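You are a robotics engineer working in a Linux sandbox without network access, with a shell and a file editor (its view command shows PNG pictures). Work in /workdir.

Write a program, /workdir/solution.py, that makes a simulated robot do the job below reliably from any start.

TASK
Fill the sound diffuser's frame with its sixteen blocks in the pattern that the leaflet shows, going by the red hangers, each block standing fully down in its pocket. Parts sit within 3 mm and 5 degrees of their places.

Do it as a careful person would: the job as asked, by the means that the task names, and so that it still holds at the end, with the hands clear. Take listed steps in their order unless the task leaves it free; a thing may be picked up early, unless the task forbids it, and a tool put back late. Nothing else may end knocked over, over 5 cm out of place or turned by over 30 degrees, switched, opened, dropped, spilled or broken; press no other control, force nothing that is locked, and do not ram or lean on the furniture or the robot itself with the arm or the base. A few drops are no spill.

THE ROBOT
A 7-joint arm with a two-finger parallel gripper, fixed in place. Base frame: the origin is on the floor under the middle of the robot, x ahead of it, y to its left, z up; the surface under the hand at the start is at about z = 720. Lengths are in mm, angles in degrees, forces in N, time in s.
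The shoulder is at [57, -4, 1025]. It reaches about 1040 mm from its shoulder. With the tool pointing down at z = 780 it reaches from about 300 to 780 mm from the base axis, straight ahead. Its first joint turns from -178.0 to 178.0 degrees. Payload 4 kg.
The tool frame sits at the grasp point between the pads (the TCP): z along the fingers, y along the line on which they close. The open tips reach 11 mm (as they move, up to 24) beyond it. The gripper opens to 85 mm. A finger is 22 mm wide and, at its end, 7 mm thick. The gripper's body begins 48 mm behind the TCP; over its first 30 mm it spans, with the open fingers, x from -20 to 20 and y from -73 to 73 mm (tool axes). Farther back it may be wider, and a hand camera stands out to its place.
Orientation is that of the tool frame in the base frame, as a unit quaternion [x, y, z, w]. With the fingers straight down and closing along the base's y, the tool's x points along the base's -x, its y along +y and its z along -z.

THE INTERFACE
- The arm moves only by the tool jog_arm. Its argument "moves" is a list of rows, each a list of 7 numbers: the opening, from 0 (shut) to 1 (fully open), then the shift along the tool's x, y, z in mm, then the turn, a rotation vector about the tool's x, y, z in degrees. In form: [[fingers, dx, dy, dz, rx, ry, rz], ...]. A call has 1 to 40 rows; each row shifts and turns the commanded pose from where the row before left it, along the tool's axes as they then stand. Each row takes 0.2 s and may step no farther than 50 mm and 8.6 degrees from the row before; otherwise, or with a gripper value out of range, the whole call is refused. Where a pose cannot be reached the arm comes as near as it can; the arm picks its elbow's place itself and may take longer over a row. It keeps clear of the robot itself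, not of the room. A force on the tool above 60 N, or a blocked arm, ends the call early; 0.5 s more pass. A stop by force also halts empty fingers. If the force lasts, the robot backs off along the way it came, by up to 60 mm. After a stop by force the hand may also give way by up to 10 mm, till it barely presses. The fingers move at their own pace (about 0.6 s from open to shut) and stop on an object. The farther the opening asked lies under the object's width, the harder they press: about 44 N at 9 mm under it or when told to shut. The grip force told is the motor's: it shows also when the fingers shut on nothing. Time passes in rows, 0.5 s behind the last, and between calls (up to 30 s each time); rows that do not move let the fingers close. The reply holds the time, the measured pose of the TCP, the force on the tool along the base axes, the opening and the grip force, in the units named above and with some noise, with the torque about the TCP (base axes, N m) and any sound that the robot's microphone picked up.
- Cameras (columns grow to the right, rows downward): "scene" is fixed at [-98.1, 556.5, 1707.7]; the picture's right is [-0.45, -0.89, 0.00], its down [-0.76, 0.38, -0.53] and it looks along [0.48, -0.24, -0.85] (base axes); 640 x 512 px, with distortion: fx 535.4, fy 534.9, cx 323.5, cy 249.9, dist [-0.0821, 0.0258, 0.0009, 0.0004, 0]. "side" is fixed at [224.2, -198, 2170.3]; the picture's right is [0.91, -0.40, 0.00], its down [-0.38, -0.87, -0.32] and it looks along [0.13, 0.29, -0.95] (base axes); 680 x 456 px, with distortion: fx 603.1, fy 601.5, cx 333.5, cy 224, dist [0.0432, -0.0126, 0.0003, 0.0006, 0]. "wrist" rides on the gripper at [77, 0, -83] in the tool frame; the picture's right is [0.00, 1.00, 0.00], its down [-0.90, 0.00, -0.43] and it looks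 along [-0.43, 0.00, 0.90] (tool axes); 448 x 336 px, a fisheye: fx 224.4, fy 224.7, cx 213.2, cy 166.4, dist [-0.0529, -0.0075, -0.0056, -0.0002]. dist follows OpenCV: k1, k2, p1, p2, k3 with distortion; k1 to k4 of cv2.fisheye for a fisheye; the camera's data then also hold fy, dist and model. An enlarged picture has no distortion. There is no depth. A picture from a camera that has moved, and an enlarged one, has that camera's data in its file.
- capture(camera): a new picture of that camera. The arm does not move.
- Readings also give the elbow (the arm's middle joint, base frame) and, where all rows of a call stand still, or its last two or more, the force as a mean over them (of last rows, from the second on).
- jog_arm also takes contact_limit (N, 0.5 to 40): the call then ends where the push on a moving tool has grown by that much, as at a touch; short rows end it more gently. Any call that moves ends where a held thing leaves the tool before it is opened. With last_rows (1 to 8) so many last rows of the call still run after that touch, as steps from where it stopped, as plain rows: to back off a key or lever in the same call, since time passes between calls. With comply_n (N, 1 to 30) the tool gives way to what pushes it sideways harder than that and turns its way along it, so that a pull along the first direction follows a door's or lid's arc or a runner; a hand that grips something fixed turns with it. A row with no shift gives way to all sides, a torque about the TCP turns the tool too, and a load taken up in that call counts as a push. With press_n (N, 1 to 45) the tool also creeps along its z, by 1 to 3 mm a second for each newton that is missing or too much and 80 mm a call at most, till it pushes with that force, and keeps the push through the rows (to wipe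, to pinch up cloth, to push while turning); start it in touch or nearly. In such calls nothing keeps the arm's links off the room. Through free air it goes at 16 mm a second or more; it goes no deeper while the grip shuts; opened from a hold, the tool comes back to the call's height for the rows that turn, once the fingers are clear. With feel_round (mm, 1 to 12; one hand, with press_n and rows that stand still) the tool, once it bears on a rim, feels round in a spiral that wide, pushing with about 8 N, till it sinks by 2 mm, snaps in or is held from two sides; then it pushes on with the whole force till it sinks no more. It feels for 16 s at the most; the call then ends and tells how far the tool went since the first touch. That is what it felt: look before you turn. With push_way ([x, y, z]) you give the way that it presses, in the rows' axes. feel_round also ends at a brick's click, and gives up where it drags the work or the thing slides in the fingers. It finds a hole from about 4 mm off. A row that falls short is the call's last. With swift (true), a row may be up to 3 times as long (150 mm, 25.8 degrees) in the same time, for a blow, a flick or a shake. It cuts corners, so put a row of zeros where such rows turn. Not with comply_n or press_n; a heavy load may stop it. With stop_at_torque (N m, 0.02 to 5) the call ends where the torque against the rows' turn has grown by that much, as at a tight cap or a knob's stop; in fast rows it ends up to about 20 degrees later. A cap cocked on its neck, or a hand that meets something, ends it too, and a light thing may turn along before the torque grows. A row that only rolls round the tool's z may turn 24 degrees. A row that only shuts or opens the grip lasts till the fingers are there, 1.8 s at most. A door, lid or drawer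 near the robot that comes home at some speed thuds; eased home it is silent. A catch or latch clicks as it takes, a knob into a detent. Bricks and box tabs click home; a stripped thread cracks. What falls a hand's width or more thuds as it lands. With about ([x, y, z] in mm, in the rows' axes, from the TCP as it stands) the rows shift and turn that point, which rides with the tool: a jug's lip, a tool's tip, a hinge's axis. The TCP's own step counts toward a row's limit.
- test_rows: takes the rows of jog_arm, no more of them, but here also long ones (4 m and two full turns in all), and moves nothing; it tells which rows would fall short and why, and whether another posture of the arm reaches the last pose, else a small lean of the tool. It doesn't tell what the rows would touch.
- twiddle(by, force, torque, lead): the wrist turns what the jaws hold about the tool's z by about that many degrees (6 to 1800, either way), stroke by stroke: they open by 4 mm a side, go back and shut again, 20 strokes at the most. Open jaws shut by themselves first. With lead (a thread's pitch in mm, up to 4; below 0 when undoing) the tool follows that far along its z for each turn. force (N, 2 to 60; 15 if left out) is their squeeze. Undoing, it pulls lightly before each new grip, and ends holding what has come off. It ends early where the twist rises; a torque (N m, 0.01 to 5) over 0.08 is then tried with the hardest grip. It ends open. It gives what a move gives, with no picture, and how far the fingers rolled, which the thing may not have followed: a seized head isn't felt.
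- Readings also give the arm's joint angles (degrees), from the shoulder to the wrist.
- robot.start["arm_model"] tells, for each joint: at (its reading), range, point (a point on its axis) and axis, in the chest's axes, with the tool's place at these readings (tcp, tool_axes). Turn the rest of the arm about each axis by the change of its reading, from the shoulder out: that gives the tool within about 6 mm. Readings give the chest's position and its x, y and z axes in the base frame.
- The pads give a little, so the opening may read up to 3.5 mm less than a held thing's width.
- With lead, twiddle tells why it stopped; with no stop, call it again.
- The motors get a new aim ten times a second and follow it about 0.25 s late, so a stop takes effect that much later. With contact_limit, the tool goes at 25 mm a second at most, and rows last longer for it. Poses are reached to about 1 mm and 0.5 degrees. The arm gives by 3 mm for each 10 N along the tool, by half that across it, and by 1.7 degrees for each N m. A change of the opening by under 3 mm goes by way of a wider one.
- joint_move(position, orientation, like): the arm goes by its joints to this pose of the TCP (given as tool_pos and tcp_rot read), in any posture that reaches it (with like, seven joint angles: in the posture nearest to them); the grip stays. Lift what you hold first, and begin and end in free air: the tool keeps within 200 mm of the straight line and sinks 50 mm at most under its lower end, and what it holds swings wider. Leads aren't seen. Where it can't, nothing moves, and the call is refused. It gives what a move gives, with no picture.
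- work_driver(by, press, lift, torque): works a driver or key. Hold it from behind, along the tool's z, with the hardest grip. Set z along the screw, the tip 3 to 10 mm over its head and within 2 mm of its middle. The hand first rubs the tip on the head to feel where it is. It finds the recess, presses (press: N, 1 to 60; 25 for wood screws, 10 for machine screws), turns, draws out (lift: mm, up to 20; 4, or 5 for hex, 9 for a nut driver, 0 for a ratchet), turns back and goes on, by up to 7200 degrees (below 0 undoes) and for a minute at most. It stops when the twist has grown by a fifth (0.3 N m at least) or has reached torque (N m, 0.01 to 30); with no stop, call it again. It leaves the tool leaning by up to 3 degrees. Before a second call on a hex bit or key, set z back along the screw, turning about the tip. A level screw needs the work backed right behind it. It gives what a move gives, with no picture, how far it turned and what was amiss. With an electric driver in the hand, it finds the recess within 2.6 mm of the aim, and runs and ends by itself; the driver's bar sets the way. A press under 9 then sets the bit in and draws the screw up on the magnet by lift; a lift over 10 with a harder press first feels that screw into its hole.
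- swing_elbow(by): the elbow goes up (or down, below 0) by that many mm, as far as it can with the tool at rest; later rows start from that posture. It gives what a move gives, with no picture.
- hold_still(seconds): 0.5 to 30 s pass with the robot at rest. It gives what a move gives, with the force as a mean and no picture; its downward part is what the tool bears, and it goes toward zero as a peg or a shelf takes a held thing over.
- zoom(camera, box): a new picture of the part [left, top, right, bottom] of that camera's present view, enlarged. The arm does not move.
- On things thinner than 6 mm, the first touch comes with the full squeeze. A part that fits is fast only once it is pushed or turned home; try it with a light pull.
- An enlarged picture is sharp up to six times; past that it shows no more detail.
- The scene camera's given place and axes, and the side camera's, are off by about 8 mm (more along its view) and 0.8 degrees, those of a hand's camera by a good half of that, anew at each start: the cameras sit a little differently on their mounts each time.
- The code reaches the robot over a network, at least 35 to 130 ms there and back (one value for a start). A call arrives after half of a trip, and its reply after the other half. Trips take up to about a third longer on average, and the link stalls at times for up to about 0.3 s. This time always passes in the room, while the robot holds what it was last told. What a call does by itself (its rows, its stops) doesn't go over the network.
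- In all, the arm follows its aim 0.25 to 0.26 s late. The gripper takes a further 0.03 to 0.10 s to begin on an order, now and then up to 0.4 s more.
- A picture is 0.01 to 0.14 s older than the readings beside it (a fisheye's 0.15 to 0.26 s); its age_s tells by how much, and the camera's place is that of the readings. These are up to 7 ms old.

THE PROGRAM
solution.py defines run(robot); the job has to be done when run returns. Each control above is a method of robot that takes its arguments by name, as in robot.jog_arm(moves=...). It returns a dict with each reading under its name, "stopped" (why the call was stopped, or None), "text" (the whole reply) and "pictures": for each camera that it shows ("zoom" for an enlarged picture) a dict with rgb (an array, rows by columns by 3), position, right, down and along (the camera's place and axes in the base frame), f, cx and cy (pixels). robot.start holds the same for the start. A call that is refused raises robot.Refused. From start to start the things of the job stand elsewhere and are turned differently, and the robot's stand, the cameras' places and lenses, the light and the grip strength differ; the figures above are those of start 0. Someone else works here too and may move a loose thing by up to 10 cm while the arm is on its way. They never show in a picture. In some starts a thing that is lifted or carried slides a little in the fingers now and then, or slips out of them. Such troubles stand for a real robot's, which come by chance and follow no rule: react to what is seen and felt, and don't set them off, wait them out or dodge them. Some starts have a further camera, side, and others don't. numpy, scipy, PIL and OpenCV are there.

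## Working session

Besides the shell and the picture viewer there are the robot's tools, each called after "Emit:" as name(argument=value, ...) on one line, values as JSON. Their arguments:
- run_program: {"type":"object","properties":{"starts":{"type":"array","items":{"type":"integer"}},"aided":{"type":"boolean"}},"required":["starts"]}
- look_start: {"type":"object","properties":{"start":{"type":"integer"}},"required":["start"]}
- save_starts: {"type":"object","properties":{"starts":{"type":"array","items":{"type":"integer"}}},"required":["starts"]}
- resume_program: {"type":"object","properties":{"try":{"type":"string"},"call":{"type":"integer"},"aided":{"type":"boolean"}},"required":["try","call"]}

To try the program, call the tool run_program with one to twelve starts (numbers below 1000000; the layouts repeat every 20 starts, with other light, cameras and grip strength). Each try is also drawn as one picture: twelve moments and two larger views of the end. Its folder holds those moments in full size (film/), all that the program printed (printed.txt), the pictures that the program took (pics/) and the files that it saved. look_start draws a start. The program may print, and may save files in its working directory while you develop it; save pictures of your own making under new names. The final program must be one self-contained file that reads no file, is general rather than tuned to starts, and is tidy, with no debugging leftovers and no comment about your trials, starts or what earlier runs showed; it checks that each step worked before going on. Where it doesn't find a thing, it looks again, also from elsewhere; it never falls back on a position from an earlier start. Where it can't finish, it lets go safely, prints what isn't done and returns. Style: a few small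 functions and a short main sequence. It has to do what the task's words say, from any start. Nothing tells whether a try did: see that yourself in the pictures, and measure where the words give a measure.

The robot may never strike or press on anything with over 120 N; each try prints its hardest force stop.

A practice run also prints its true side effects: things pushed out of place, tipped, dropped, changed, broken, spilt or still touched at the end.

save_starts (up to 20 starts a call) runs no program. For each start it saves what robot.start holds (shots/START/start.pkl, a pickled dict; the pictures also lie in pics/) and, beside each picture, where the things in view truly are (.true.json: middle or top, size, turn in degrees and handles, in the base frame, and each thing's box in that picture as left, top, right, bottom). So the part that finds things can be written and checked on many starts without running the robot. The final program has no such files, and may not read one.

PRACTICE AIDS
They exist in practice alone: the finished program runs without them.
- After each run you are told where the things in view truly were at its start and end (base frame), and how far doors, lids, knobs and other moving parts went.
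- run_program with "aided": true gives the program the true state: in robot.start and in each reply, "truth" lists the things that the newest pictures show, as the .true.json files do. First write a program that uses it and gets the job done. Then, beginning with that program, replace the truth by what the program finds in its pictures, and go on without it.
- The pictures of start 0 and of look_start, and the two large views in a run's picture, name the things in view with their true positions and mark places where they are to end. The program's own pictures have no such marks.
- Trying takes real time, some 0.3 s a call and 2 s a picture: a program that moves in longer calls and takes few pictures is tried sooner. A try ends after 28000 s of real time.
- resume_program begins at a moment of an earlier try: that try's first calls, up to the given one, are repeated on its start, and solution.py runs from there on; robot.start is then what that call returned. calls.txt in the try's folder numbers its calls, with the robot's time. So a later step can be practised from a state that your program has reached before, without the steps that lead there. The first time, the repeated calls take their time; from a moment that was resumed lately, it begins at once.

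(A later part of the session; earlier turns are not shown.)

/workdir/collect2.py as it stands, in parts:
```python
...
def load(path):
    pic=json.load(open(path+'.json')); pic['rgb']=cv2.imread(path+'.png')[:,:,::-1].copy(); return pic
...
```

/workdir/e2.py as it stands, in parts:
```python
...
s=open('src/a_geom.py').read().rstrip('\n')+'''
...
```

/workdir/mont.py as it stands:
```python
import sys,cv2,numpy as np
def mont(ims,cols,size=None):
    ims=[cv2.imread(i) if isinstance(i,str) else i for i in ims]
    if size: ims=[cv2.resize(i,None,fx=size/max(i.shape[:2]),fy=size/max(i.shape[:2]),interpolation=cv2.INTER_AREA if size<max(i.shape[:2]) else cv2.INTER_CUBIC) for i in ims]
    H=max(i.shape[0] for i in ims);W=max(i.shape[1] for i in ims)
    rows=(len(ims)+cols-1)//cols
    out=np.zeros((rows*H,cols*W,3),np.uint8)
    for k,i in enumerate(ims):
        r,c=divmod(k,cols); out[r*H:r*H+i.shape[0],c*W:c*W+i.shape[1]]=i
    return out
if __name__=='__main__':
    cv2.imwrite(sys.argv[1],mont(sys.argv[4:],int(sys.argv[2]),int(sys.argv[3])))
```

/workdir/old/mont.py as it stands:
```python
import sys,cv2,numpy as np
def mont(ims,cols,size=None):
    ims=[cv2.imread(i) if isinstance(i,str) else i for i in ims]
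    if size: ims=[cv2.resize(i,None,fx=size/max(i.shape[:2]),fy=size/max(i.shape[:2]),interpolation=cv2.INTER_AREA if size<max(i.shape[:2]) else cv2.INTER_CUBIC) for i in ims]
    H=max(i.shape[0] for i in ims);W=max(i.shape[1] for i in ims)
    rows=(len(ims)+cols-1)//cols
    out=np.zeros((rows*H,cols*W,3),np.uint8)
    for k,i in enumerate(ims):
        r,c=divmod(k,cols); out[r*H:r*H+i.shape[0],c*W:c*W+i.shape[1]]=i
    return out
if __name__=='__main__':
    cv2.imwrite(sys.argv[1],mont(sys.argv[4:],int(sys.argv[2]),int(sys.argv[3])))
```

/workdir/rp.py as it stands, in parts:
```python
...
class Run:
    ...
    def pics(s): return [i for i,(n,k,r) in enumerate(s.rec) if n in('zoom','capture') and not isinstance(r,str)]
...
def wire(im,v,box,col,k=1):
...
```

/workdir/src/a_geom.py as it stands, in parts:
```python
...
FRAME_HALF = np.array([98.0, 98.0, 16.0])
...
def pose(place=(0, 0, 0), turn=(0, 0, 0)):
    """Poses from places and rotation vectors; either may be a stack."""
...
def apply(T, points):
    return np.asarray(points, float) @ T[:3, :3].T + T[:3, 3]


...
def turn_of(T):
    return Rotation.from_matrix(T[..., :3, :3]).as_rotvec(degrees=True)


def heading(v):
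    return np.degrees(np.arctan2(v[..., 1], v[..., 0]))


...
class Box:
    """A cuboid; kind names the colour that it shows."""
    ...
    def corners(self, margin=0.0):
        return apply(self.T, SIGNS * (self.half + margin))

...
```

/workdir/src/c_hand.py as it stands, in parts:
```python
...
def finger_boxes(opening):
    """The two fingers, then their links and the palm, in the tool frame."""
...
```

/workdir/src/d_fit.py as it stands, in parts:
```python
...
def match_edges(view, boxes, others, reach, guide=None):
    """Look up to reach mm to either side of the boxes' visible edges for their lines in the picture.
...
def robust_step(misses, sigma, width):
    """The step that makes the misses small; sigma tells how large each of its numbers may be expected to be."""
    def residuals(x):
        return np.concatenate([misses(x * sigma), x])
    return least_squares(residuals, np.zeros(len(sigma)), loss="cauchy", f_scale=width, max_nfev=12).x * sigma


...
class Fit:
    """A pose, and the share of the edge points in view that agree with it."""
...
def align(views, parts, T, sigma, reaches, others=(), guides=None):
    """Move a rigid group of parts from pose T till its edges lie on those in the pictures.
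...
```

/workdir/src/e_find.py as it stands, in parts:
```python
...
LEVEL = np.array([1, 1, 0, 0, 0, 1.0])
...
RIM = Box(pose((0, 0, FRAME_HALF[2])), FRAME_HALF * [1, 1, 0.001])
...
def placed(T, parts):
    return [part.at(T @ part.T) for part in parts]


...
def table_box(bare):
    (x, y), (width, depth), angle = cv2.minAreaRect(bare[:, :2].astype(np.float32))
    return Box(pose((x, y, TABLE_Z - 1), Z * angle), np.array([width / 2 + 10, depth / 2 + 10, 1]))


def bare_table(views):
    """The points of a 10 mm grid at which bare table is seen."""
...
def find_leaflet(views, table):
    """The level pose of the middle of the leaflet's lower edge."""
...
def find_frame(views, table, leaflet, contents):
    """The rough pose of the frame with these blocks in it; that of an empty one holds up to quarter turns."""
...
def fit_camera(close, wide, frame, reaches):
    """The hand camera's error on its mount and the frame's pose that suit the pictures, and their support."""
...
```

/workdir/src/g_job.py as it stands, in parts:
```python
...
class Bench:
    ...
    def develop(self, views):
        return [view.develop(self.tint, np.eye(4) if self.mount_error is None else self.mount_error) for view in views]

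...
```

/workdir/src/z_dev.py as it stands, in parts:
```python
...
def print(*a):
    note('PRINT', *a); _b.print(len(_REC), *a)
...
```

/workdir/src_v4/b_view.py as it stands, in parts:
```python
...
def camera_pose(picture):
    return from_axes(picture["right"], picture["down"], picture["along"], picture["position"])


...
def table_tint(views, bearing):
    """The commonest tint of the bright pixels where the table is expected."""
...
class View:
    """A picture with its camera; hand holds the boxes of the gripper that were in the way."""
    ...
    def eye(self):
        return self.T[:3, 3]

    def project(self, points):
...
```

View /workdir/pics/t50.png

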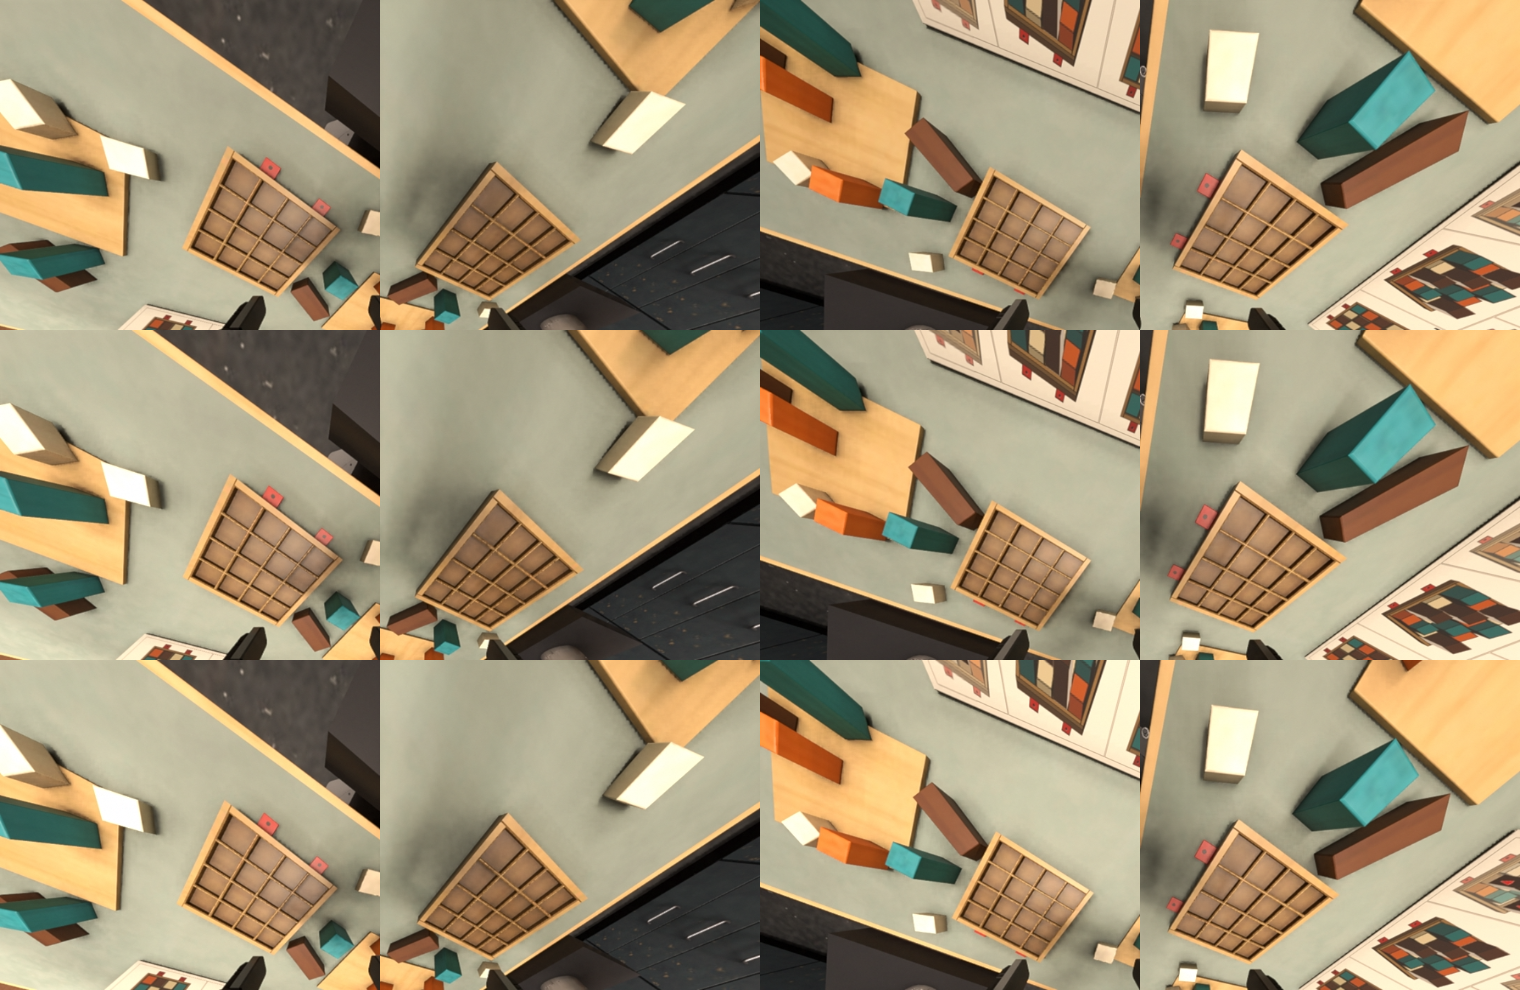

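```bash
cd /workdir; cat > fin.py <<'EOF'
from rp import *
import json,os
class Fin:
    def __init__(s,d):
        s.d=glob.glob('runs/'+d+'*')[0]; s.files=sorted(f for f in glob.glob(s.d+'/pics/*.png') if 'scene' not in f and 'side' not in f)[1:]
        s.mount=pickle.load(open('mount.pkl','rb'))
    def view(s,k,opening=85.):
        f=s.files[k]; p=json.load(open(f[:-4]+'.json')); p['rgb']=cv2.imread(f)[...,::-1].copy()
        C=camera_pose(p); return View(p,C,placed(C@inv(s.mount),finger_boxes(opening)))
if not os.path.exists('mount.pkl'): pickle.dump(Run('011_start81').mount,open('mount.pkl','wb'))
EOF
cat > t50.py <<'EOF'
from fin import *
F=Fin('012_start119')
true=pose([390,-119,736],Z*-98)@pose((0,11,0)); print(true[:3,3])
for r in range(3):
    V=[F.view(14*r+k) for k in range(14)]; wide,close=V[:10],V[10:]
    tint=table_tint(wide,-10); [v.develop(tint) for v in V]
    table=table_box(bare_table(wide)); leaf=find_leaflet(wide,table); rough=find_frame(wide,table,leaf,[])
    print('rough',rough[:3,3].round(1),turn_of(rough).round(1))
    reaches=(25,14,9,7,4,2.5,1.5,1.5)
    for k in range(5):
        e,f=fit_camera(close,wide,rough,reaches[k:]); print(k,e[:3,3].round(1),turn_of(e).round(2),f.T[:3,3].round(1),turn_of(f.T).round(1),round(f.support,2))
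EOF
python t50.py
```

```text
[ 400.89294876 -120.53090411  736.        ]
leaflet [682. -75. 720.] [692. -86. 720.] [0.46 0.52 0.6 ]
rough [ 403.2 -126.3  736. ] [ 0.   0.  82.2]
0 [-3.4 11.8  1.3] [2.   0.35 0.3 ] [ 400.  -120.8  736. ] [ 0.   0.  82.3] 0.61
1 [-3.5 11.9  1.4] [2.02 0.38 0.28] [ 400.  -120.8  736. ] [ 0.   0.  82.4] 0.61
2 [-3.4 11.8  1.4] [2.   0.36 0.28] [ 400.  -120.8  736. ] [ 0.   0.  82.4] 0.61
3 [-3.2 11.2  1.4] [1.9  0.35 0.27] [ 400.1 -120.8  736. ] [ 0.   0.  82.4] 0.61
4 [-4.  -6.  -5.1] [-0.62  0.39  0.37] [ 404.2 -125.6  736. ] [ 0.   0.  82.5] 0.66
leaflet [681. -77. 720.] [693. -86. 720.] [0.33 0.67 0.45]
rough [ 395.9 -119.   736. ] [ 0.   0.  82.4]
0 [-3.   9.5  1.2] [1.56 0.41 0.14] [ 400.2 -120.8  736. ] [ 0.   0.  82.6] 0.52
1 [-2.9  9.4  1.2] [1.54 0.39 0.14] [ 400.3 -120.8  736. ] [ 0.   0.  82.6] 0.52
2 [-3.   9.4  1.2] [1.55 0.42 0.14] [ 400.2 -120.8  736. ] [ 0.   0.  82.6] 0.52
3 [-3.   9.5  1.2] [1.55 0.41 0.14] [ 400.2 -120.8  736. ] [ 0.   0.  82.6] 0.52
4 [-0.8  2.3  0.4] [ 0.28  0.11 -0.71] [ 395.1 -120.1  736. ] [ 0.   0.  83.2] 0.47
leaflet [685. -75. 720.] [693. -85. 720.] [0.46 0.66 0.66]
rough [ 405.6 -117.2  736. ] [ 0.   0.  84.7]
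0 [-2.  -0.7 -2. ] [-0.58  0.25  0.3 ] [ 400.2 -120.6  736. ] [ 0.   0.  82.5] 0.9
1 [-1.9 -0.8 -2. ] [-0.58  0.24  0.29] [ 400.2 -120.6  736. ] [ 0.   0.  82.5] 0.9
2 [-1.9 -0.8 -2. ] [-0.59  0.25  0.3 ] [ 400.2 -120.6  736. ] [ 0.   0.  82.5] 0.9
3 [-1.9 -0.8 -2. ] [-0.59  0.25  0.3 ] [ 400.2 -120.6  736. ] [ 0.   0.  82.5] 0.9
4 [-0.6 -1.5 -2.3] [-0.31  0.14  0.33] [ 404.3 -117.4  736. ] [ 0.  0. 85.] 0.35
```

```bash
cd /workdir; cat > t51.py <<'EOF'
from fin import *
F=Fin('012_start119')
E=pose([-1.9,-0.8,-2.0],[-0.58,0.25,0.3]); FR=pose([400.2,-120.6,736],Z*82.5)
ims=[]
for r in range(3):
    V=[F.view(14*r+k) for k in range(14)]; wide,close=V[:10],V[10:]
    tint=table_tint(wide,-10); [v.develop(tint,E) for v in V]
    for k,v in enumerate(V):
        f=align([v],[RIM],FR,LEVEL*5,(6,3,1.5)); print(r,k,v.eye.round(),(inv(FR)@f.T)[:3,3].round(1),turn_of(inv(FR)@f.T).round(1),round(f.support,2))
    for v in close:
        im=wire(bgr(v),v,placed(FR,[RIM])[0],(0,255,0)); uv=v.project(placed(FR,[RIM])[0].corners(10)); a=np.maximum(uv.min(0).astype(int),0); b=uv.max(0).astype(int)
        ims.append(cv2.resize(im[a[1]:b[1],a[0]:b[0]],(380,330)))
    e,f=fit_camera(close,wide,FR,(2.5,1.5,1.5)); print('from truth',e[:3,3].round(1),turn_of(e).round(2),round(f.support,2))
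cv2.imwrite('pics/t50.png',mont(ims,4))
EOF
python t51.py
```

```text
0 0 [ 218. -319. 1161.] [-0.9  0.1  0. ] [ 0.  0. -0.] 1.0
0 1 [ 326. -234. 1162.] [ 2.3 -0.8  0. ] [0.  0.  0.2] 1.0
0 2 [ 392. -118. 1162.] [1. 0. 0.] [ 0.  0. -0.] 1.0
0 3 [ 413.   16. 1162.] [-1.8 -1.5  0. ] [0.  0.  0.2] 1.0
0 4 [ 381.  148. 1162.] [2.2 1.1 0. ] [0. 0. 0.] 1.0
0 5 [ 303.  256. 1162.] [1.2 0.1 0. ] [0.  0.  0.1] 0.96
0 6 [ 573.  338. 1165.] [0. 0. 0.] [0. 0. 0.] 0.0
0 7 [ 671.   56. 1166.] [-0.6 -0.3  0. ] [0.  0.  0.1] 1.0
0 8 [ 627. -237. 1166.] [-0.5 -0.2  0. ] [ 0.   0.  -0.1] 1.0
0 9 [ 450. -476. 1166.] [-0.6  0.   0. ] [ 0.   0.  -0.4] 1.0
0 10 [ 311.  -64. 1006.] [0.6 0.2 0. ] [ 0.   0.  -0.1] 1.0
0 11 [ 549. -192.  990.] [-0.4 -0.   0. ] [0.  0.  0.1] 1.0
0 12 [ 451. -220. 1038.] [-0.7  0.1  0. ] [ 0.   0.  -0.1] 1.0
0 13 [275. -59. 989.] [ 0.1 -0.   0. ] [0. 0. 0.] 1.0
from truth [-1.6 -0.6 -2. ] [-0.56  0.16  0.26] 0.78
1 0 [ 259. -313. 1163.] [-0.6  0.1  0. ] [0.  0.  0.1] 1.0
1 1 [ 364. -215. 1162.] [-0.1 -0.7  0. ] [ 0.   0.  -0.1] 0.99
1 2 [ 422.  -85. 1162.] [ 0.9 -0.5  0. ] [ 0.  0. -0.] 1.0
1 3 [ 427.   57. 1162.] [-0.  -0.2  0. ] [0.  0.  0.1] 1.0
1 4 [ 379.  191. 1162.] [ 1.2 -0.1  0. ] [0.  0.  0.2] 0.97
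1 5 [ 284.  296. 1162.] [-0.5 -1.9  0. ] [0.  0.  0.1] 0.99
1 6 [ 546.  404. 1166.] [0. 0. 0.] [0. 0. 0.] 0.0
1 7 [ 679.  127. 1166.] [-0.4  0.2  0. ] [0. 0. 0.] 1.0
1 8 [ 668. -178. 1166.] [ 0.  -0.4  0. ] [ 0.   0.  -0.1] 1.0
1 9 [ 512. -443. 1166.] [-1.1 -0.   0. ] [ 0.   0.  -0.3] 1.0
1 10 [ 313.  -65. 1006.] [ 0.3 -0.1  0. ] [ 0.  0. -0.] 1.0
1 11 [ 551. -189.  990.] [-0.2 -0.2  0. ] [0. 0. 0.] 1.0
1 12 [ 458. -218. 1040.] [-0.7 -0.3  0. ] [ 0.   0.  -0.1] 1.0
1 13 [276. -58. 987.] [-0.  0.  0.] [0. 0. 0.] 1.0
from truth [-1.4 -0.9 -2.1] [-0.62  0.16  0.28] 0.98
2 0 [ 189. -351. 1162.] [-0.7  0.2  0. ] [ 0.   0.  -0.2] 1.0
2 1 [ 311. -274. 1162.] [ 0.1 -0.   0. ] [0.  0.  0.1] 1.0
2 2 [ 396. -159. 1162.] [ 0.2 -0.4  0. ] [ 0.  0. -0.] 1.0
2 3 [ 430.  -22. 1162.] [0.6 0.1 0. ] [0. 0. 0.] 1.0
2 4 [ 412.  118. 1162.] [4.5 0.3 0. ] [0.  0.  0.3] 1.0
2 5 [ 341.  242. 1162.] [2.8 0.2 0. ] [0.  0.  0.3] 0.99
2 6 [ 621.  292. 1166.] [0. 0. 0.] [0. 0. 0.] 0.0
2 7 [ 693.   -6. 1167.] [-0.4  0.   0. ] [0.  0.  0.1] 1.0
2 8 [ 617. -302. 1166.] [-0.3 -0.2  0. ] [ 0.   0.  -0.1] 1.0
2 9 [ 409. -528. 1166.] [0. 0. 0.] [0. 0. 0.] 0.0
2 10 [ 311.  -59. 1006.] [ 0.3 -0.1  0. ] [ 0.   0.  -0.1] 1.0
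2 11 [ 554. -176.  992.] [-0.5  0.1  0. ] [0. 0. 0.] 1.0
2 12 [ 460. -212. 1038.] [-0.9 -0.2  0. ] [ 0.  0. -0.] 1.0
2 13 [273. -53. 989.] [0.1 0.1 0. ] [0. 0. 0.] 1.0
from truth [-1.8 -0.8 -1.9] [-0.58  0.22  0.28] 0.9
```

View /workdir/pics/t50.png

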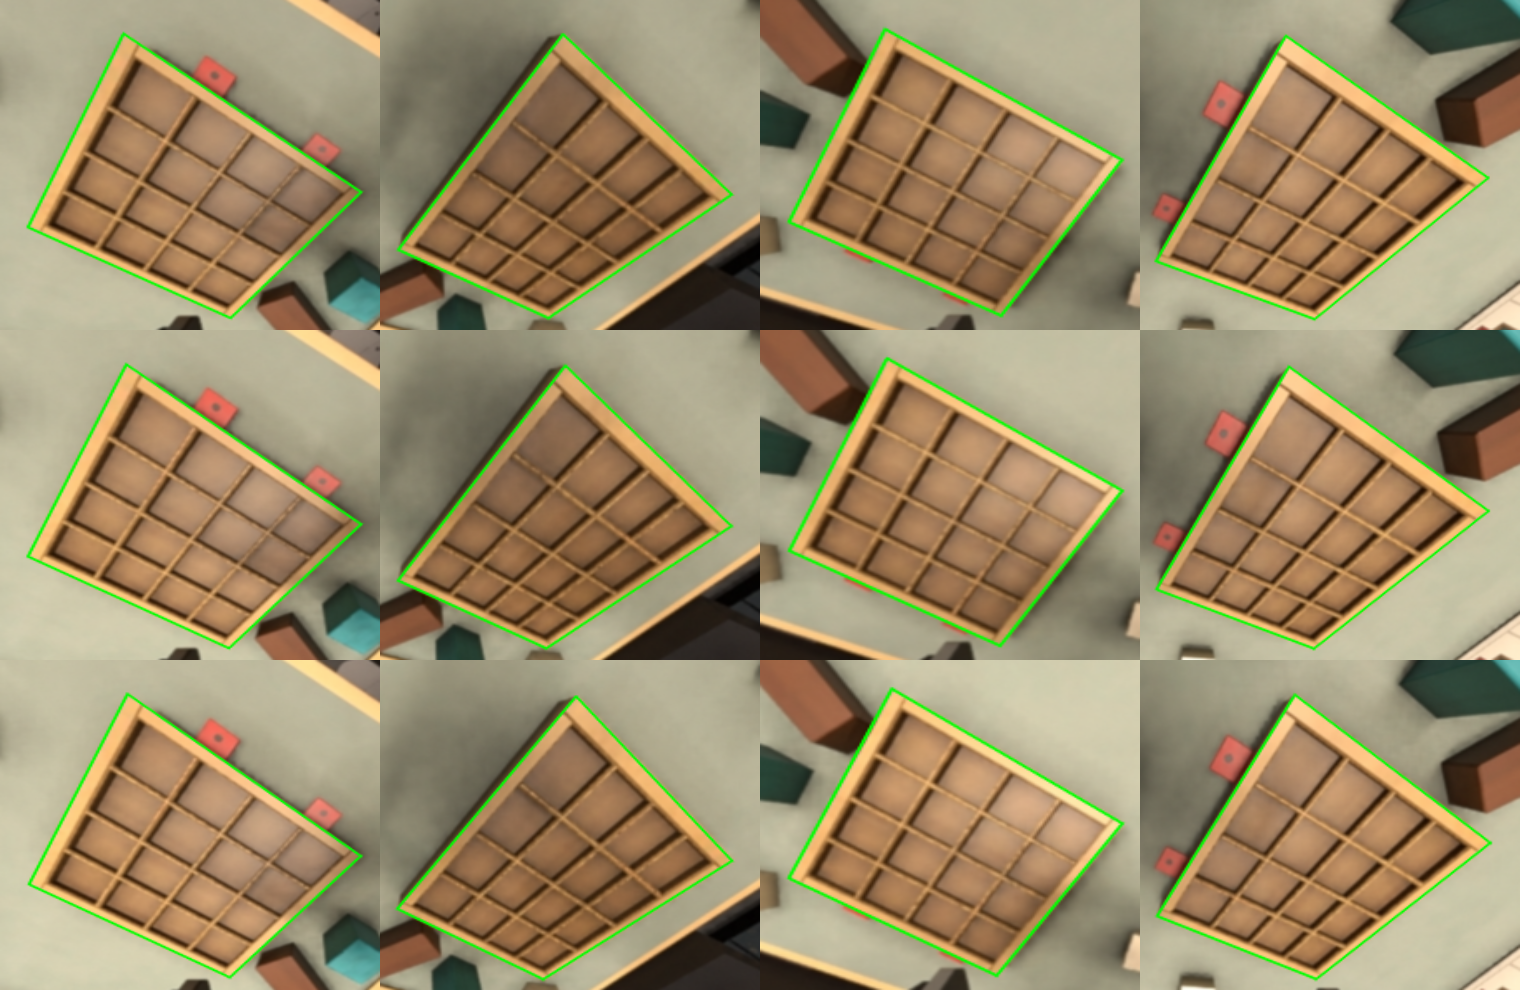

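```bash
cd /workdir; cat > t52.py <<'EOF'
from fin import *
import rp
rp.note=lambda *a:None
def sets():
    for d in sorted(glob.glob('runs/012*')):
        F=Fin(d[5:]+'/'); names=[f[-9:-4] for f in F.files[:70]]; k=0; n=0
        while k<56 and n<(3 if '119' in d else 1):
            if names[k:k+14]==['wrist']*10+['_zoom']*4:
                n+=1; yield d[5:]+'.%d'%n,[F.view(k+i) for i in range(14)]; k+=14
            else: k+=1
    for d in sorted(glob.glob('runs/008*')+glob.glob('runs/009*')+glob.glob('runs/01[01]*')):
        R=Run(d); idx=[i for i in R.pics() if R.rec[i][1]['camera']=='wrist']; names=[R.rec[i][0] for i in idx]
        for k in range(6):
            if names[k:k+14]==['capture']*10+['zoom']*4:
                yield d[5:],[R.view(i) for i in idx[k:k+14]]; break
def fit2(close, wide, frame, reaches, error=np.eye(4), allwide=False, sigma=np.array([10, 10, 10, 1, 1, 1, 20, 20, 0, 0, 0, 10]),rep=1):
    for reach in reaches:
        found, count = [], 0
        for view in close + wide * (reach < 5 or allwide):
            view.T = view.stated @ error
            if reach > 5:
                guide = cv2.GaussianBlur(1 - view.maps["table"], (0, 0), 1)
                points, planes, ok = match_edges(view, [Box(frame, FRAME_HALF)], (), reach, guide)
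            else:
                points, planes, ok = match_edges(view, placed(frame, [RIM]), (), reach)
            found.append((inv(view.T) @ frame, apply(inv(frame), points[ok]), planes[ok] @ view.T[:3, :3]))
            count += len(ok)
        def misses(step):
            back, on = inv(pose(step[:3], step[3:6])), pose(step[6:9], step[9:])
            return np.concatenate([np.sum(apply(back @ T @ on, points) * planes, 1) for T, points, planes in found])
        sg=sigma*(np.r_[1,1,1,0,0,0,1,1,1,1,1,1] if rep==0 and reach>5 else 1)
        step = robust_step(misses, sg, max(0.5, reach / 4))
        error, frame = error @ pose(step[:3], step[3:6]), frame @ pose(step[6:9], step[9:])
    return error, Fit(frame, np.sum(abs(misses(step)) < 0.8) / max(count, 600))
if __name__=='__main__':
  part=int(sys.argv[1])
  for n,(name,V) in enumerate(sets()):
    if n%2!=part: continue
    wide,close=V[:10],V[10:]; bearing=heading(np.mean([v.eye for v in wide],0))
    tint=table_tint(wide,bearing); [v.develop(tint) for v in V]
    table=table_box(bare_table(wide)); leaf=find_leaflet(wide,table); rough=find_frame(wide,table,leaf,[])
    re=(25,14,9,7,4,2.5,1.5,1.5)
    out=[fit2(close,wide,rough,re[k:]) for k in (0,1,2)]+[fit2(close,wide,rough,re[k:],allwide=True) for k in (0,1)]+[fit2(close,wide,rough,re[k:],rep=0) for k in (0,1)]+[fit2(close,wide,rough,re[k:],rep=0,allwide=True) for k in (0,1)]
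    e=max(out,key=lambda o:o[1].support)[0]
    print(name,np.round([f.support for _,f in out],2),e[:3,3].round(1),turn_of(e).round(2),flush=True)
EOF
export OMP_NUM_THREADS=1 OPENBLAS_NUM_THREADS=1; (timeout 570 python t52.py 0 > o1.txt 2>&1 & timeout 570 python t52.py 1 > o2.txt 2>&1; wait); sort o1.txt o2.txt
```

```text
008_start21 [0.93 0.92 0.92 0.92 0.92 0.92 0.92 0.93 0.92] [ 2.5 -4.1  1.7] [-0.39  0.55  0.08]
008_start22 [0.98 0.98 0.98 0.98 0.98 0.98 0.98 0.98 0.98] [2.7 1.7 0.1] [-0.15 -0.15  0.21]
008_start24 [0.98 0.98 0.98 0.98 0.98 0.98 0.98 0.98 0.98] [ 0.8 -2.6 -7.3] [-0.51 -0.17 -0.01]
008_start25 [0.99 0.99 0.99 0.99 0.99 0.99 0.99 0.99 0.99] [ 2.3 -3.2  1.9] [-0.29 -0.16  0.04]
008_start26 [0.94 0.94 0.5  0.94 0.94 0.94 0.95 0.94 0.94] [1.4 4.6 7.9] [-0.13  0.04 -0.05]
008_start30 [0.99 0.99 0.99 0.99 0.99 0.99 0.99 0.99 0.99] [-2.  -0.1 -9.7] [-0.06  0.12 -0.14]
008_start34 [0.91 0.92 0.92 0.92 0.92 0.92 0.91 0.92 0.91] [4.2 3.8 0.9] [-0.36  0.27 -0.01]
008_start38 [0.98 0.99 0.99 0.98 0.99 0.99 0.98 0.98 0.99] [5.7 2.7 4.8] [ 0.14  0.68 -0.01]
008_start39 [0.98 0.98 0.98 0.98 0.98 0.98 0.98 0.98 0.98] [3.4 3.2 6.6] [ 0.52 -0.02  0.12]
009_start40 [0.95 0.94 0.95 0.94 0.95 0.95 0.94 0.95 0.94] [ 2.5 -4.4  0.3] [-0.1   0.4   0.12]
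009_start43 [0.91 0.91 0.91 0.91 0.91 0.91 0.91 0.91 0.91] [-1.8  1.7 -6.2] [-0.19  0.11  0.14]
009_start47 [0.99 0.99 0.99 0.99 0.99 0.99 0.98 0.99 0.99] [-1.3 -1.1 -3.9] [ 0.12 -0.09  0.32]
009_start48 [0.96 0.96 0.96 0.96 0.96 0.96 0.96 0.97 0.96] [-4.5 -1.9 -0.1] [ 0.23 -0.45  0.5 ]
009_start49 [0.93 0.93 0.93 0.94 0.94 0.93 0.93 0.93 0.94] [-0.4  1.  -6.5] [-0.51  0.    0.34]
009_start51 [0.9  0.9  0.9  0.9  0.89 0.9  0.9  0.91 0.9 ] [ 5.6  4.5 -5.4] [-0.16 -0.25  0.32]
009_start52 [0.92 0.92 0.92 0.92 0.92 0.92 0.93 0.93 0.92] [2.9 0.8 0.6] [-0.15 -0.04 -0.08]
009_start53 [0.97 0.97 0.97 0.97 0.97 0.97 0.97 0.97 0.97] [ 4.3 -2.2 -3. ] [-0.06 -0.05 -0.31]
009_start55 [0.94 0.93 0.94 0.93 0.93 0.93 0.93 0.93 0.93] [-2.8  0.7 -6.5] [-0.36  0.23  0.13]
009_start56 [0.56 0.97 0.99 0.99 0.99 0.99 0.99 0.99 0.99] [ 4.  -1.8 -2.5] [0.29 0.34 0.03]
009_start57 [0.98 0.98 0.98 0.98 0.98 0.98 0.98 0.98 0.98] [-0.7 -4.2 -2.2] [ 0.1   0.38 -0.21]
009_start59 [0.94 0.94 0.95 0.94 0.94 0.94 0.94 0.94 0.94] [ 3.8  0.1 -2.6] [-0.22 -0.19 -0.15]
010_start60 [0.91 0.9  0.91 0.9  0.91 0.91 0.91 0.91 0.91] [ 0.3 -0.4 -4.6] [-0.14 -0.2   0.68]
010_start61 [0.96 0.95 0.95 0.96 0.95 0.96 0.96 0.96 0.96] [-3.8  0.   6. ] [-0.38  0.09  0.17]
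010_start63 [0.97 0.97 0.97 0.97 0.97 0.97 0.97 0.97 0.97] [-1.1 -0.2  0.1] [-0.62 -0.09  0.16]
010_start66 [0.95 0.94 0.94 0.95 0.94 0.95 0.95 0.94 0.94] [ 6.4 -4.6 -1.5] [-0.84  0.32  0.38]
010_start67 [0.97 0.97 0.97 0.96 0.97 0.97 0.97 0.97 0.97] [2.6 2.3 2.9] [ 0.04 -0.09 -0.13]
010_start69 [0.99 0.99 0.99 0.99 0.99 0.99 0.99 0.99 0.99] [0.5 0.2 4.1] [0.2  0.2  0.11]
010_start71 [0.98 0.98 0.98 0.98 0.97 0.98 0.98 0.98 0.98] [3.3 2.2 1.6] [-0.34 -0.25  0.06]
010_start73 [0.95 0.96 0.96 0.95 0.96 0.96 0.95 0.96 0.95] [-0.3  3.3 -6.1] [-0.28  0.41 -0.13]
011_start81 [0.9  0.9  0.9  0.89 0.89 0.9  0.9  0.9  0.9 ] [-1.7 -4.  -0.2] [-0.11  1.09  0.4 ]
011_start82 [0.94 0.94 0.95 0.95 0.94 0.94 0.94 0.94 0.94] [  0.6  -2.5 -13.8] [-0.37  0.35 -0.08]
011_start84 [0.64 0.61 0.61 0.98 0.98 0.98 0.98 0.98 0.98] [-1.7 -2.6 -4.1] [-0.1   0.34 -0.34]
011_start85 [0.97 0.97 0.97 0.97 0.97 0.97 0.97 0.97 0.97] [-1.1 -1.1 -7.1] [-0.05  0.14  0.33]
011_start86 [0.91 0.91 0.91 0.91 0.91 0.91 0.91 0.91 0.9 ] [-6.1  2.2  4. ] [-0.63  0.33 -0.05]
011_start88 [0.97 0.97 0.5  0.97 0.97 0.97 0.97 0.96 0.97] [ 2.9 -1.5  0.9] [-0.13  0.43  0.43]
011_start90 [0.92 0.92 0.91 0.92 0.92 0.92 0.92 0.92 0.91] [-0.4 -0.8 -5.5] [0.02 0.64 0.25]
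011_start93 [0.99 0.99 0.99 0.99 0.99 0.99 0.99 0.99 0.99] [ 3.9 -1.7  7.5] [-0.42 -0.17  0.07]
011_start94 [0.95 0.95 0.95 0.95 0.95 0.95 0.95 0.95 0.95] [-2.8 -0.2 -5.4] [-0.58  0.16  0.25]
011_start96 [0.99 0.99 0.99 0.99 0.99 0.99 0.99 0.99 0.99] [-3.7 -3.  -3.2] [-0.73  0.38  0.14]
011_start97 [0.97 0.97 0.97 0.97 0.97 0.97 0.97 0.97 0.97] [ 1.8 -2.  -4. ] [ 0.01 -0.02 -0.17]
011_start98 [0.96 0.96 0.96 0.96 0.96 0.95 0.96 0.96 0.96] [ 4.1 -4.3  0.6] [-0.55  0.04  0.05]
```

```bash
cd /workdir; sed -i "s#F=Fin(d\[5:\]+'/')#F=Fin(d[5:])#; s#for d in sorted(glob.glob('runs/008\*')+glob.glob('runs/009\*')+glob.glob('runs/01\[01\]\*')):#for d in sorted(glob.glob('runs/008*')+glob.glob('runs/009*')+glob.glob('runs/01[01]*'))*(len(sys.argv)<3):#" t52.py; export OMP_NUM_THREADS=1 OPENBLAS_NUM_THREADS=1; (timeout 570 python t52.py 0 x > o1.txt 2>&1 & timeout 570 python t52.py 1 x > o2.txt 2>&1; wait); sort o1.txt o2.txt
```

```text
012_start100.1 [0.92 0.92 0.92 0.91 0.92 0.92 0.92 0.92 0.92] [-4.6 -3.4  4.2] [-0.11 -0.43  0.39]
012_start101.1 [0.97 0.97 0.97 0.97 0.97 0.98 0.97 0.97 0.97] [-1.2 -3.2 -4.5] [-0.35 -0.13 -0.25]
012_start102.1 [0.97 0.97 0.97 0.97 0.97 0.97 0.97 0.97 0.97] [-0.8 -3.9  8.1] [0.3  0.18 0.23]
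012_start103.1 [0.9 0.9 0.9 0.9 0.9 0.9 0.9 0.9 0.9] [ 1.1 -0.4  4.1] [-1.    0.41  0.35]
012_start107.1 [0.85 0.85 0.85 0.85 0.85 0.85 0.85 0.85 0.86] [-2.6 -3.6 -3. ] [ 0.06  0.59 -0.04]
012_start109.1 [1. 1. 1. 1. 1. 1. 1. 1. 1.] [ 1.9 -0.5 -4.1] [-0.11  0.26  0.34]
012_start110.1 [0.97 0.97 0.98 0.98 0.97 0.97 0.98 0.98 0.98] [ 1.5 -9.7  2.7] [0.44 0.14 0.14]
012_start111.1 [0.99 1.   0.99 0.99 1.   0.99 0.99 1.   0.99] [-3.7 -1.8 -1.8] [-0.6   0.3  -0.19]
012_start112.1 [0.92 0.92 0.92 0.92 0.92 0.92 0.92 0.92 0.92] [-1.8  2.1  9.9] [ 0.04  0.12 -0.27]
012_start113.1 [0.95 0.95 0.95 0.95 0.95 0.95 0.95 0.95 0.95] [ 0.6 -0.1 -9.5] [ 0.03  0.85 -0.57]
012_start115.1 [0.87 0.88 0.87 0.88 0.88 0.88 0.87 0.89 0.88] [ -0.2  -3.6 -10. ] [0.21 0.24 0.26]
012_start119.1 [0.61 0.61 0.61 0.83 0.84 0.83 0.83 0.83 0.83] [-2.2 -0.9 -2.1] [-0.63  0.26  0.35]
012_start119.2 [0.52 0.52 0.52 0.98 0.98 0.98 0.98 0.98 0.98] [-1.4 -0.9 -2.1] [-0.62  0.16  0.28]
012_start119.3 [0.9 0.9 0.9 0.9 0.9 0.9 0.9 0.9 0.9] [-2.  -0.8 -2. ] [-0.59  0.25  0.3 ]
```

```bash
cd /workdir; grep -H "REFUSED\|fell short" runs/0{08,09,10,11}*/log.txt | cut -c1-150; cat > t53.py <<'EOF'
from rp import *
for d in sorted(glob.glob('runs/0[01][901]*')):
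    if not ('009' in d or '010' in d or '011' in d): continue
    R=Run(d); out=[]
    for i,(n,k,r) in enumerate(R.rec[:12]):
        if n in('joint_move','jog_arm') and i>1 and len(out)<3: out.append((n[:3],'REF' if isinstance(r,str) else np.round(r['joint angles'][:3]).astype(int).tolist()))
    print(d[5:],out)
EOF
python t53.py
```

```text
runs/008_start23/log.txt:  22   44.6 PRINT Looking again, because the arm stopped on its way: it fell short.
runs/008_start23/log.txt:  42   81.8 PRINT Looking again, because the arm stopped on its way: it fell short.
runs/008_start23/log.txt:  62  118.5 PRINT Looking again, because the arm stopped on its way: it fell short.
runs/008_start23/log.txt:  82  155.7 PRINT Looking again, because the arm stopped on its way: it fell short.
runs/008_start23/log.txt: 102  192.7 PRINT Looking again, because the arm stopped on its way: it fell short.
runs/008_start23/log.txt: 122  229.6 PRINT Looking again, because the arm stopped on its way: it fell short.
runs/008_start31/log.txt:  22   46.1 PRINT Looking again, because the arm stopped on its way: it fell short.
runs/008_start31/log.txt:  42   83.2 PRINT Looking again, because the arm stopped on its way: it fell short.
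runs/008_start31/log.txt:  62  119.5 PRINT Looking again, because the arm stopped on its way: it fell short.
runs/008_start31/log.txt:  82  156.9 PRINT Looking again, because the arm stopped on its way: it fell short.
runs/008_start31/log.txt: 102  194.0 PRINT Looking again, because the arm stopped on its way: it fell short.
runs/008_start31/log.txt: 122  230.7 PRINT Looking again, because the arm stopped on its way: it fell short.
runs/008_start33/log.txt:  22   44.1 PRINT Looking again, because the arm stopped on its way: it fell short.
runs/008_start33/log.txt:  42   79.6 PRINT Looking again, because the arm stopped on its way: it fell short.
runs/008_start33/log.txt:  62  115.0 PRINT Looking again, because the arm stopped on its way: it fell short.
runs/008_start33/log.txt:  82  151.0 PRINT Looking again, because the arm stopped on its way: it fell short.
runs/008_start33/log.txt: 102  186.5 PRINT Looking again, because the arm stopped on its way: it fell short.
runs/008_start33/log.txt: 122  221.8 PRINT Looking again, because the arm stopped on its way: it fell short.
runs/008_start38/log.txt: 426  937.8 PRINT Looking again, because the arm stopped on its way: it fell short.
runs/009_start51/log.txt:   6   13.4 REFUSED joint_move it found no way there; nothing moved
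runs/009_start53/log.txt:   6   13.3 REFUSED joint_move it found no way there; nothing moved
runs/009_start53/log.txt: 507 1007.5 REFUSED joint_move it found no way there; nothing moved
runs/009_start55/log.txt: 445  855.3 REFUSED joint_move it found no way there; nothing moved
runs/009_start56/log.txt: 515 1001.0 REFUSED joint_move it found no way there; nothing moved
runs/009_start57/log.txt:   6   14.5 REFUSED joint_move it found no way there; nothing moved
runs/010_start63/log.txt:   6   13.2 REFUSED joint_move it found no way there; nothing moved
runs/010_start63/log.txt: 930 1901.2 REFUSED joint_move it found no way there; nothing moved
runs/010_start69/log.txt: 494 1011.5 REFUSED joint_move it found no way there; nothing moved
runs/011_start82/log.txt: 514 1015.7 REFUSED joint_move it found no way there; nothing moved
runs/011_start85/log.txt:   6   15.3 REFUSED joint_move it found no way there; nothing moved
runs/011_start86/log.txt:   6   13.4 REFUSED joint_move it found no way there; nothing moved
runs/011_start86/log.txt:   7   15.0 PRINT Looking again, because the arm fell short.
runs/011_start86/log.txt: 473  940.1 REFUSED joint_move it found no way there; nothing moved
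runs/011_start86/log.txt: 476  943.1 REFUSED joint_move it found no way there; nothing moved
runs/011_start88/log.txt:   6   13.3 REFUSED joint_move it found no way there; nothing moved
runs/011_start88/log.txt:   9   16.4 REFUSED joint_move it found no way there; nothing moved
runs/011_start90/log.txt:   6   12.5 REFUSED joint_move it found no way there; nothing moved
runs/011_start93/log.txt:   6   14.3 REFUSED joint_move it found no way there; nothing moved
runs/011_start98/log.txt:   6   14.0 REFUSED joint_move it found no way there; nothing moved
009_start40 [('joi', [-15, 2, -10]), ('jog', [-22, -12, -1]), ('joi', [1, -12, 0])]
009_start43 [('joi', [-33, 2, 8]), ('jog', [-53, -11, 1]), ('joi', [-32, -12, 0])]
009_start47 [('joi', [-31, 2, 8]), ('jog', [-30, -13, 19]), ('joi', [-30, -12, 1])]
009_start48 [('joi', [-60, 2, -3]), ('jog', [-66, -12, 5]), ('joi', [-49, -12, 1])]
009_start49 [('joi', [-45, 2, -5]), ('jog', [-55, -12, 0]), ('joi', [-32, -12, 1])]
009_start51 [('joi', [-45, 2, 3]), ('jog', [-70, -11, -5]), ('joi', 'REF')]
009_start52 [('joi', [-39, 2, 5]), ('jog', [-73, -12, -10]), ('joi', [-36, -12, 0])]
009_start53 [('joi', [-30, 2, 8]), ('jog', [-21, -14, 24]), ('joi', 'REF')]
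009_start55 [('joi', [-3, 2, -6]), ('jog', [-5, -12, 6]), ('joi', [9, -12, 0])]
009_start56 [('joi', [-37, 2, 6]), ('jog', [-74, -12, -11]), ('joi', [-35, -12, 1])]
009_start57 [('joi', [-30, 2, 7]), ('jog', [-73, -12, -16]), ('joi', 'REF')]
009_start59 [('joi', [-45, 2, 8]), ('jog', [-57, -12, 8]), ('joi', [-47, -12, -1])]
010_start60 [('joi', [2, 2, 5]), ('jog', [-11, -12, 6]), ('joi', [3, -12, 0])]
010_start61 [('joi', [-56, 2, -6]), ('jog', [-56, -12, 7]), ('joi', [-41, -12, 1])]
010_start63 [('joi', [-22, 2, 14]), ('jog', [-27, -13, 17]), ('joi', 'REF')]
010_start66 [('joi', [-59, 2, -4]), ('jog', [-65, -12, 4]), ('joi', [-49, -12, 0])]
010_start67 [('joi', [-48, 2, -8]), ('jog', [-63, -12, -5]), ('joi', [-32, -12, 2])]
010_start69 [('joi', [-23, 2, 16]), ('jog', [-28, -13, 19]), ('joi', [-30, -12, 1])]
010_start71 [('joi', [-54, 2, -3]), ('jog', [-60, -12, 5]), ('joi', [-42, -12, 1])]
010_start73 [('joi', [-30, 2, 10]), ('jog', [-28, -14, 20]), ('joi', [-31, -12, 1])]
011_start81 [('joi', [-42, 2, 9]), ('jog', [-47, -12, 14]), ('joi', [-41, -12, 2])]
011_start82 [('joi', [15, 2, 11]), ('jog', [9, -12, 15]), ('joi', [12, -12, 0])]
011_start84 [('joi', [-43, 2, 10]), ('jog', [-52, -12, 13]), ('joi', [-46, -12, 0])]
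011_start85 [('joi', [-33, 2, 13]), ('jog', [-74, -12, -10]), ('joi', 'REF')]
011_start86 [('joi', [-38, 2, 15]), ('jog', [-33, -14, 26]), ('joi', 'REF')]
011_start88 [('joi', [-41, 2, 10]), ('jog', [-62, -12, 3]), ('joi', 'REF')]
011_start90 [('joi', [-59, 2, -7]), ('jog', [-65, -12, 1]), ('joi', 'REF')]
011_start93 [('joi', [-34, 2, 6]), ('jog', [-13, -15, 31]), ('joi', 'REF')]
011_start94 [('joi', [5, 2, 8]), ('jog', [-2, -12, 13]), ('joi', [4, -12, 0])]
011_start96 [('joi', [-43, 2, -3]), ('jog', [-32, -13, 18]), ('joi', [-32, -12, 1])]
011_start97 [('joi', [-45, 2, -5]), ('jog', [-51, -12, 3]), ('joi', [-32, -12, 1])]
011_start98 [('joi', [-32, 2, 5]), ('jog', [-72, -12, -15]), ('joi', 'REF')]
```

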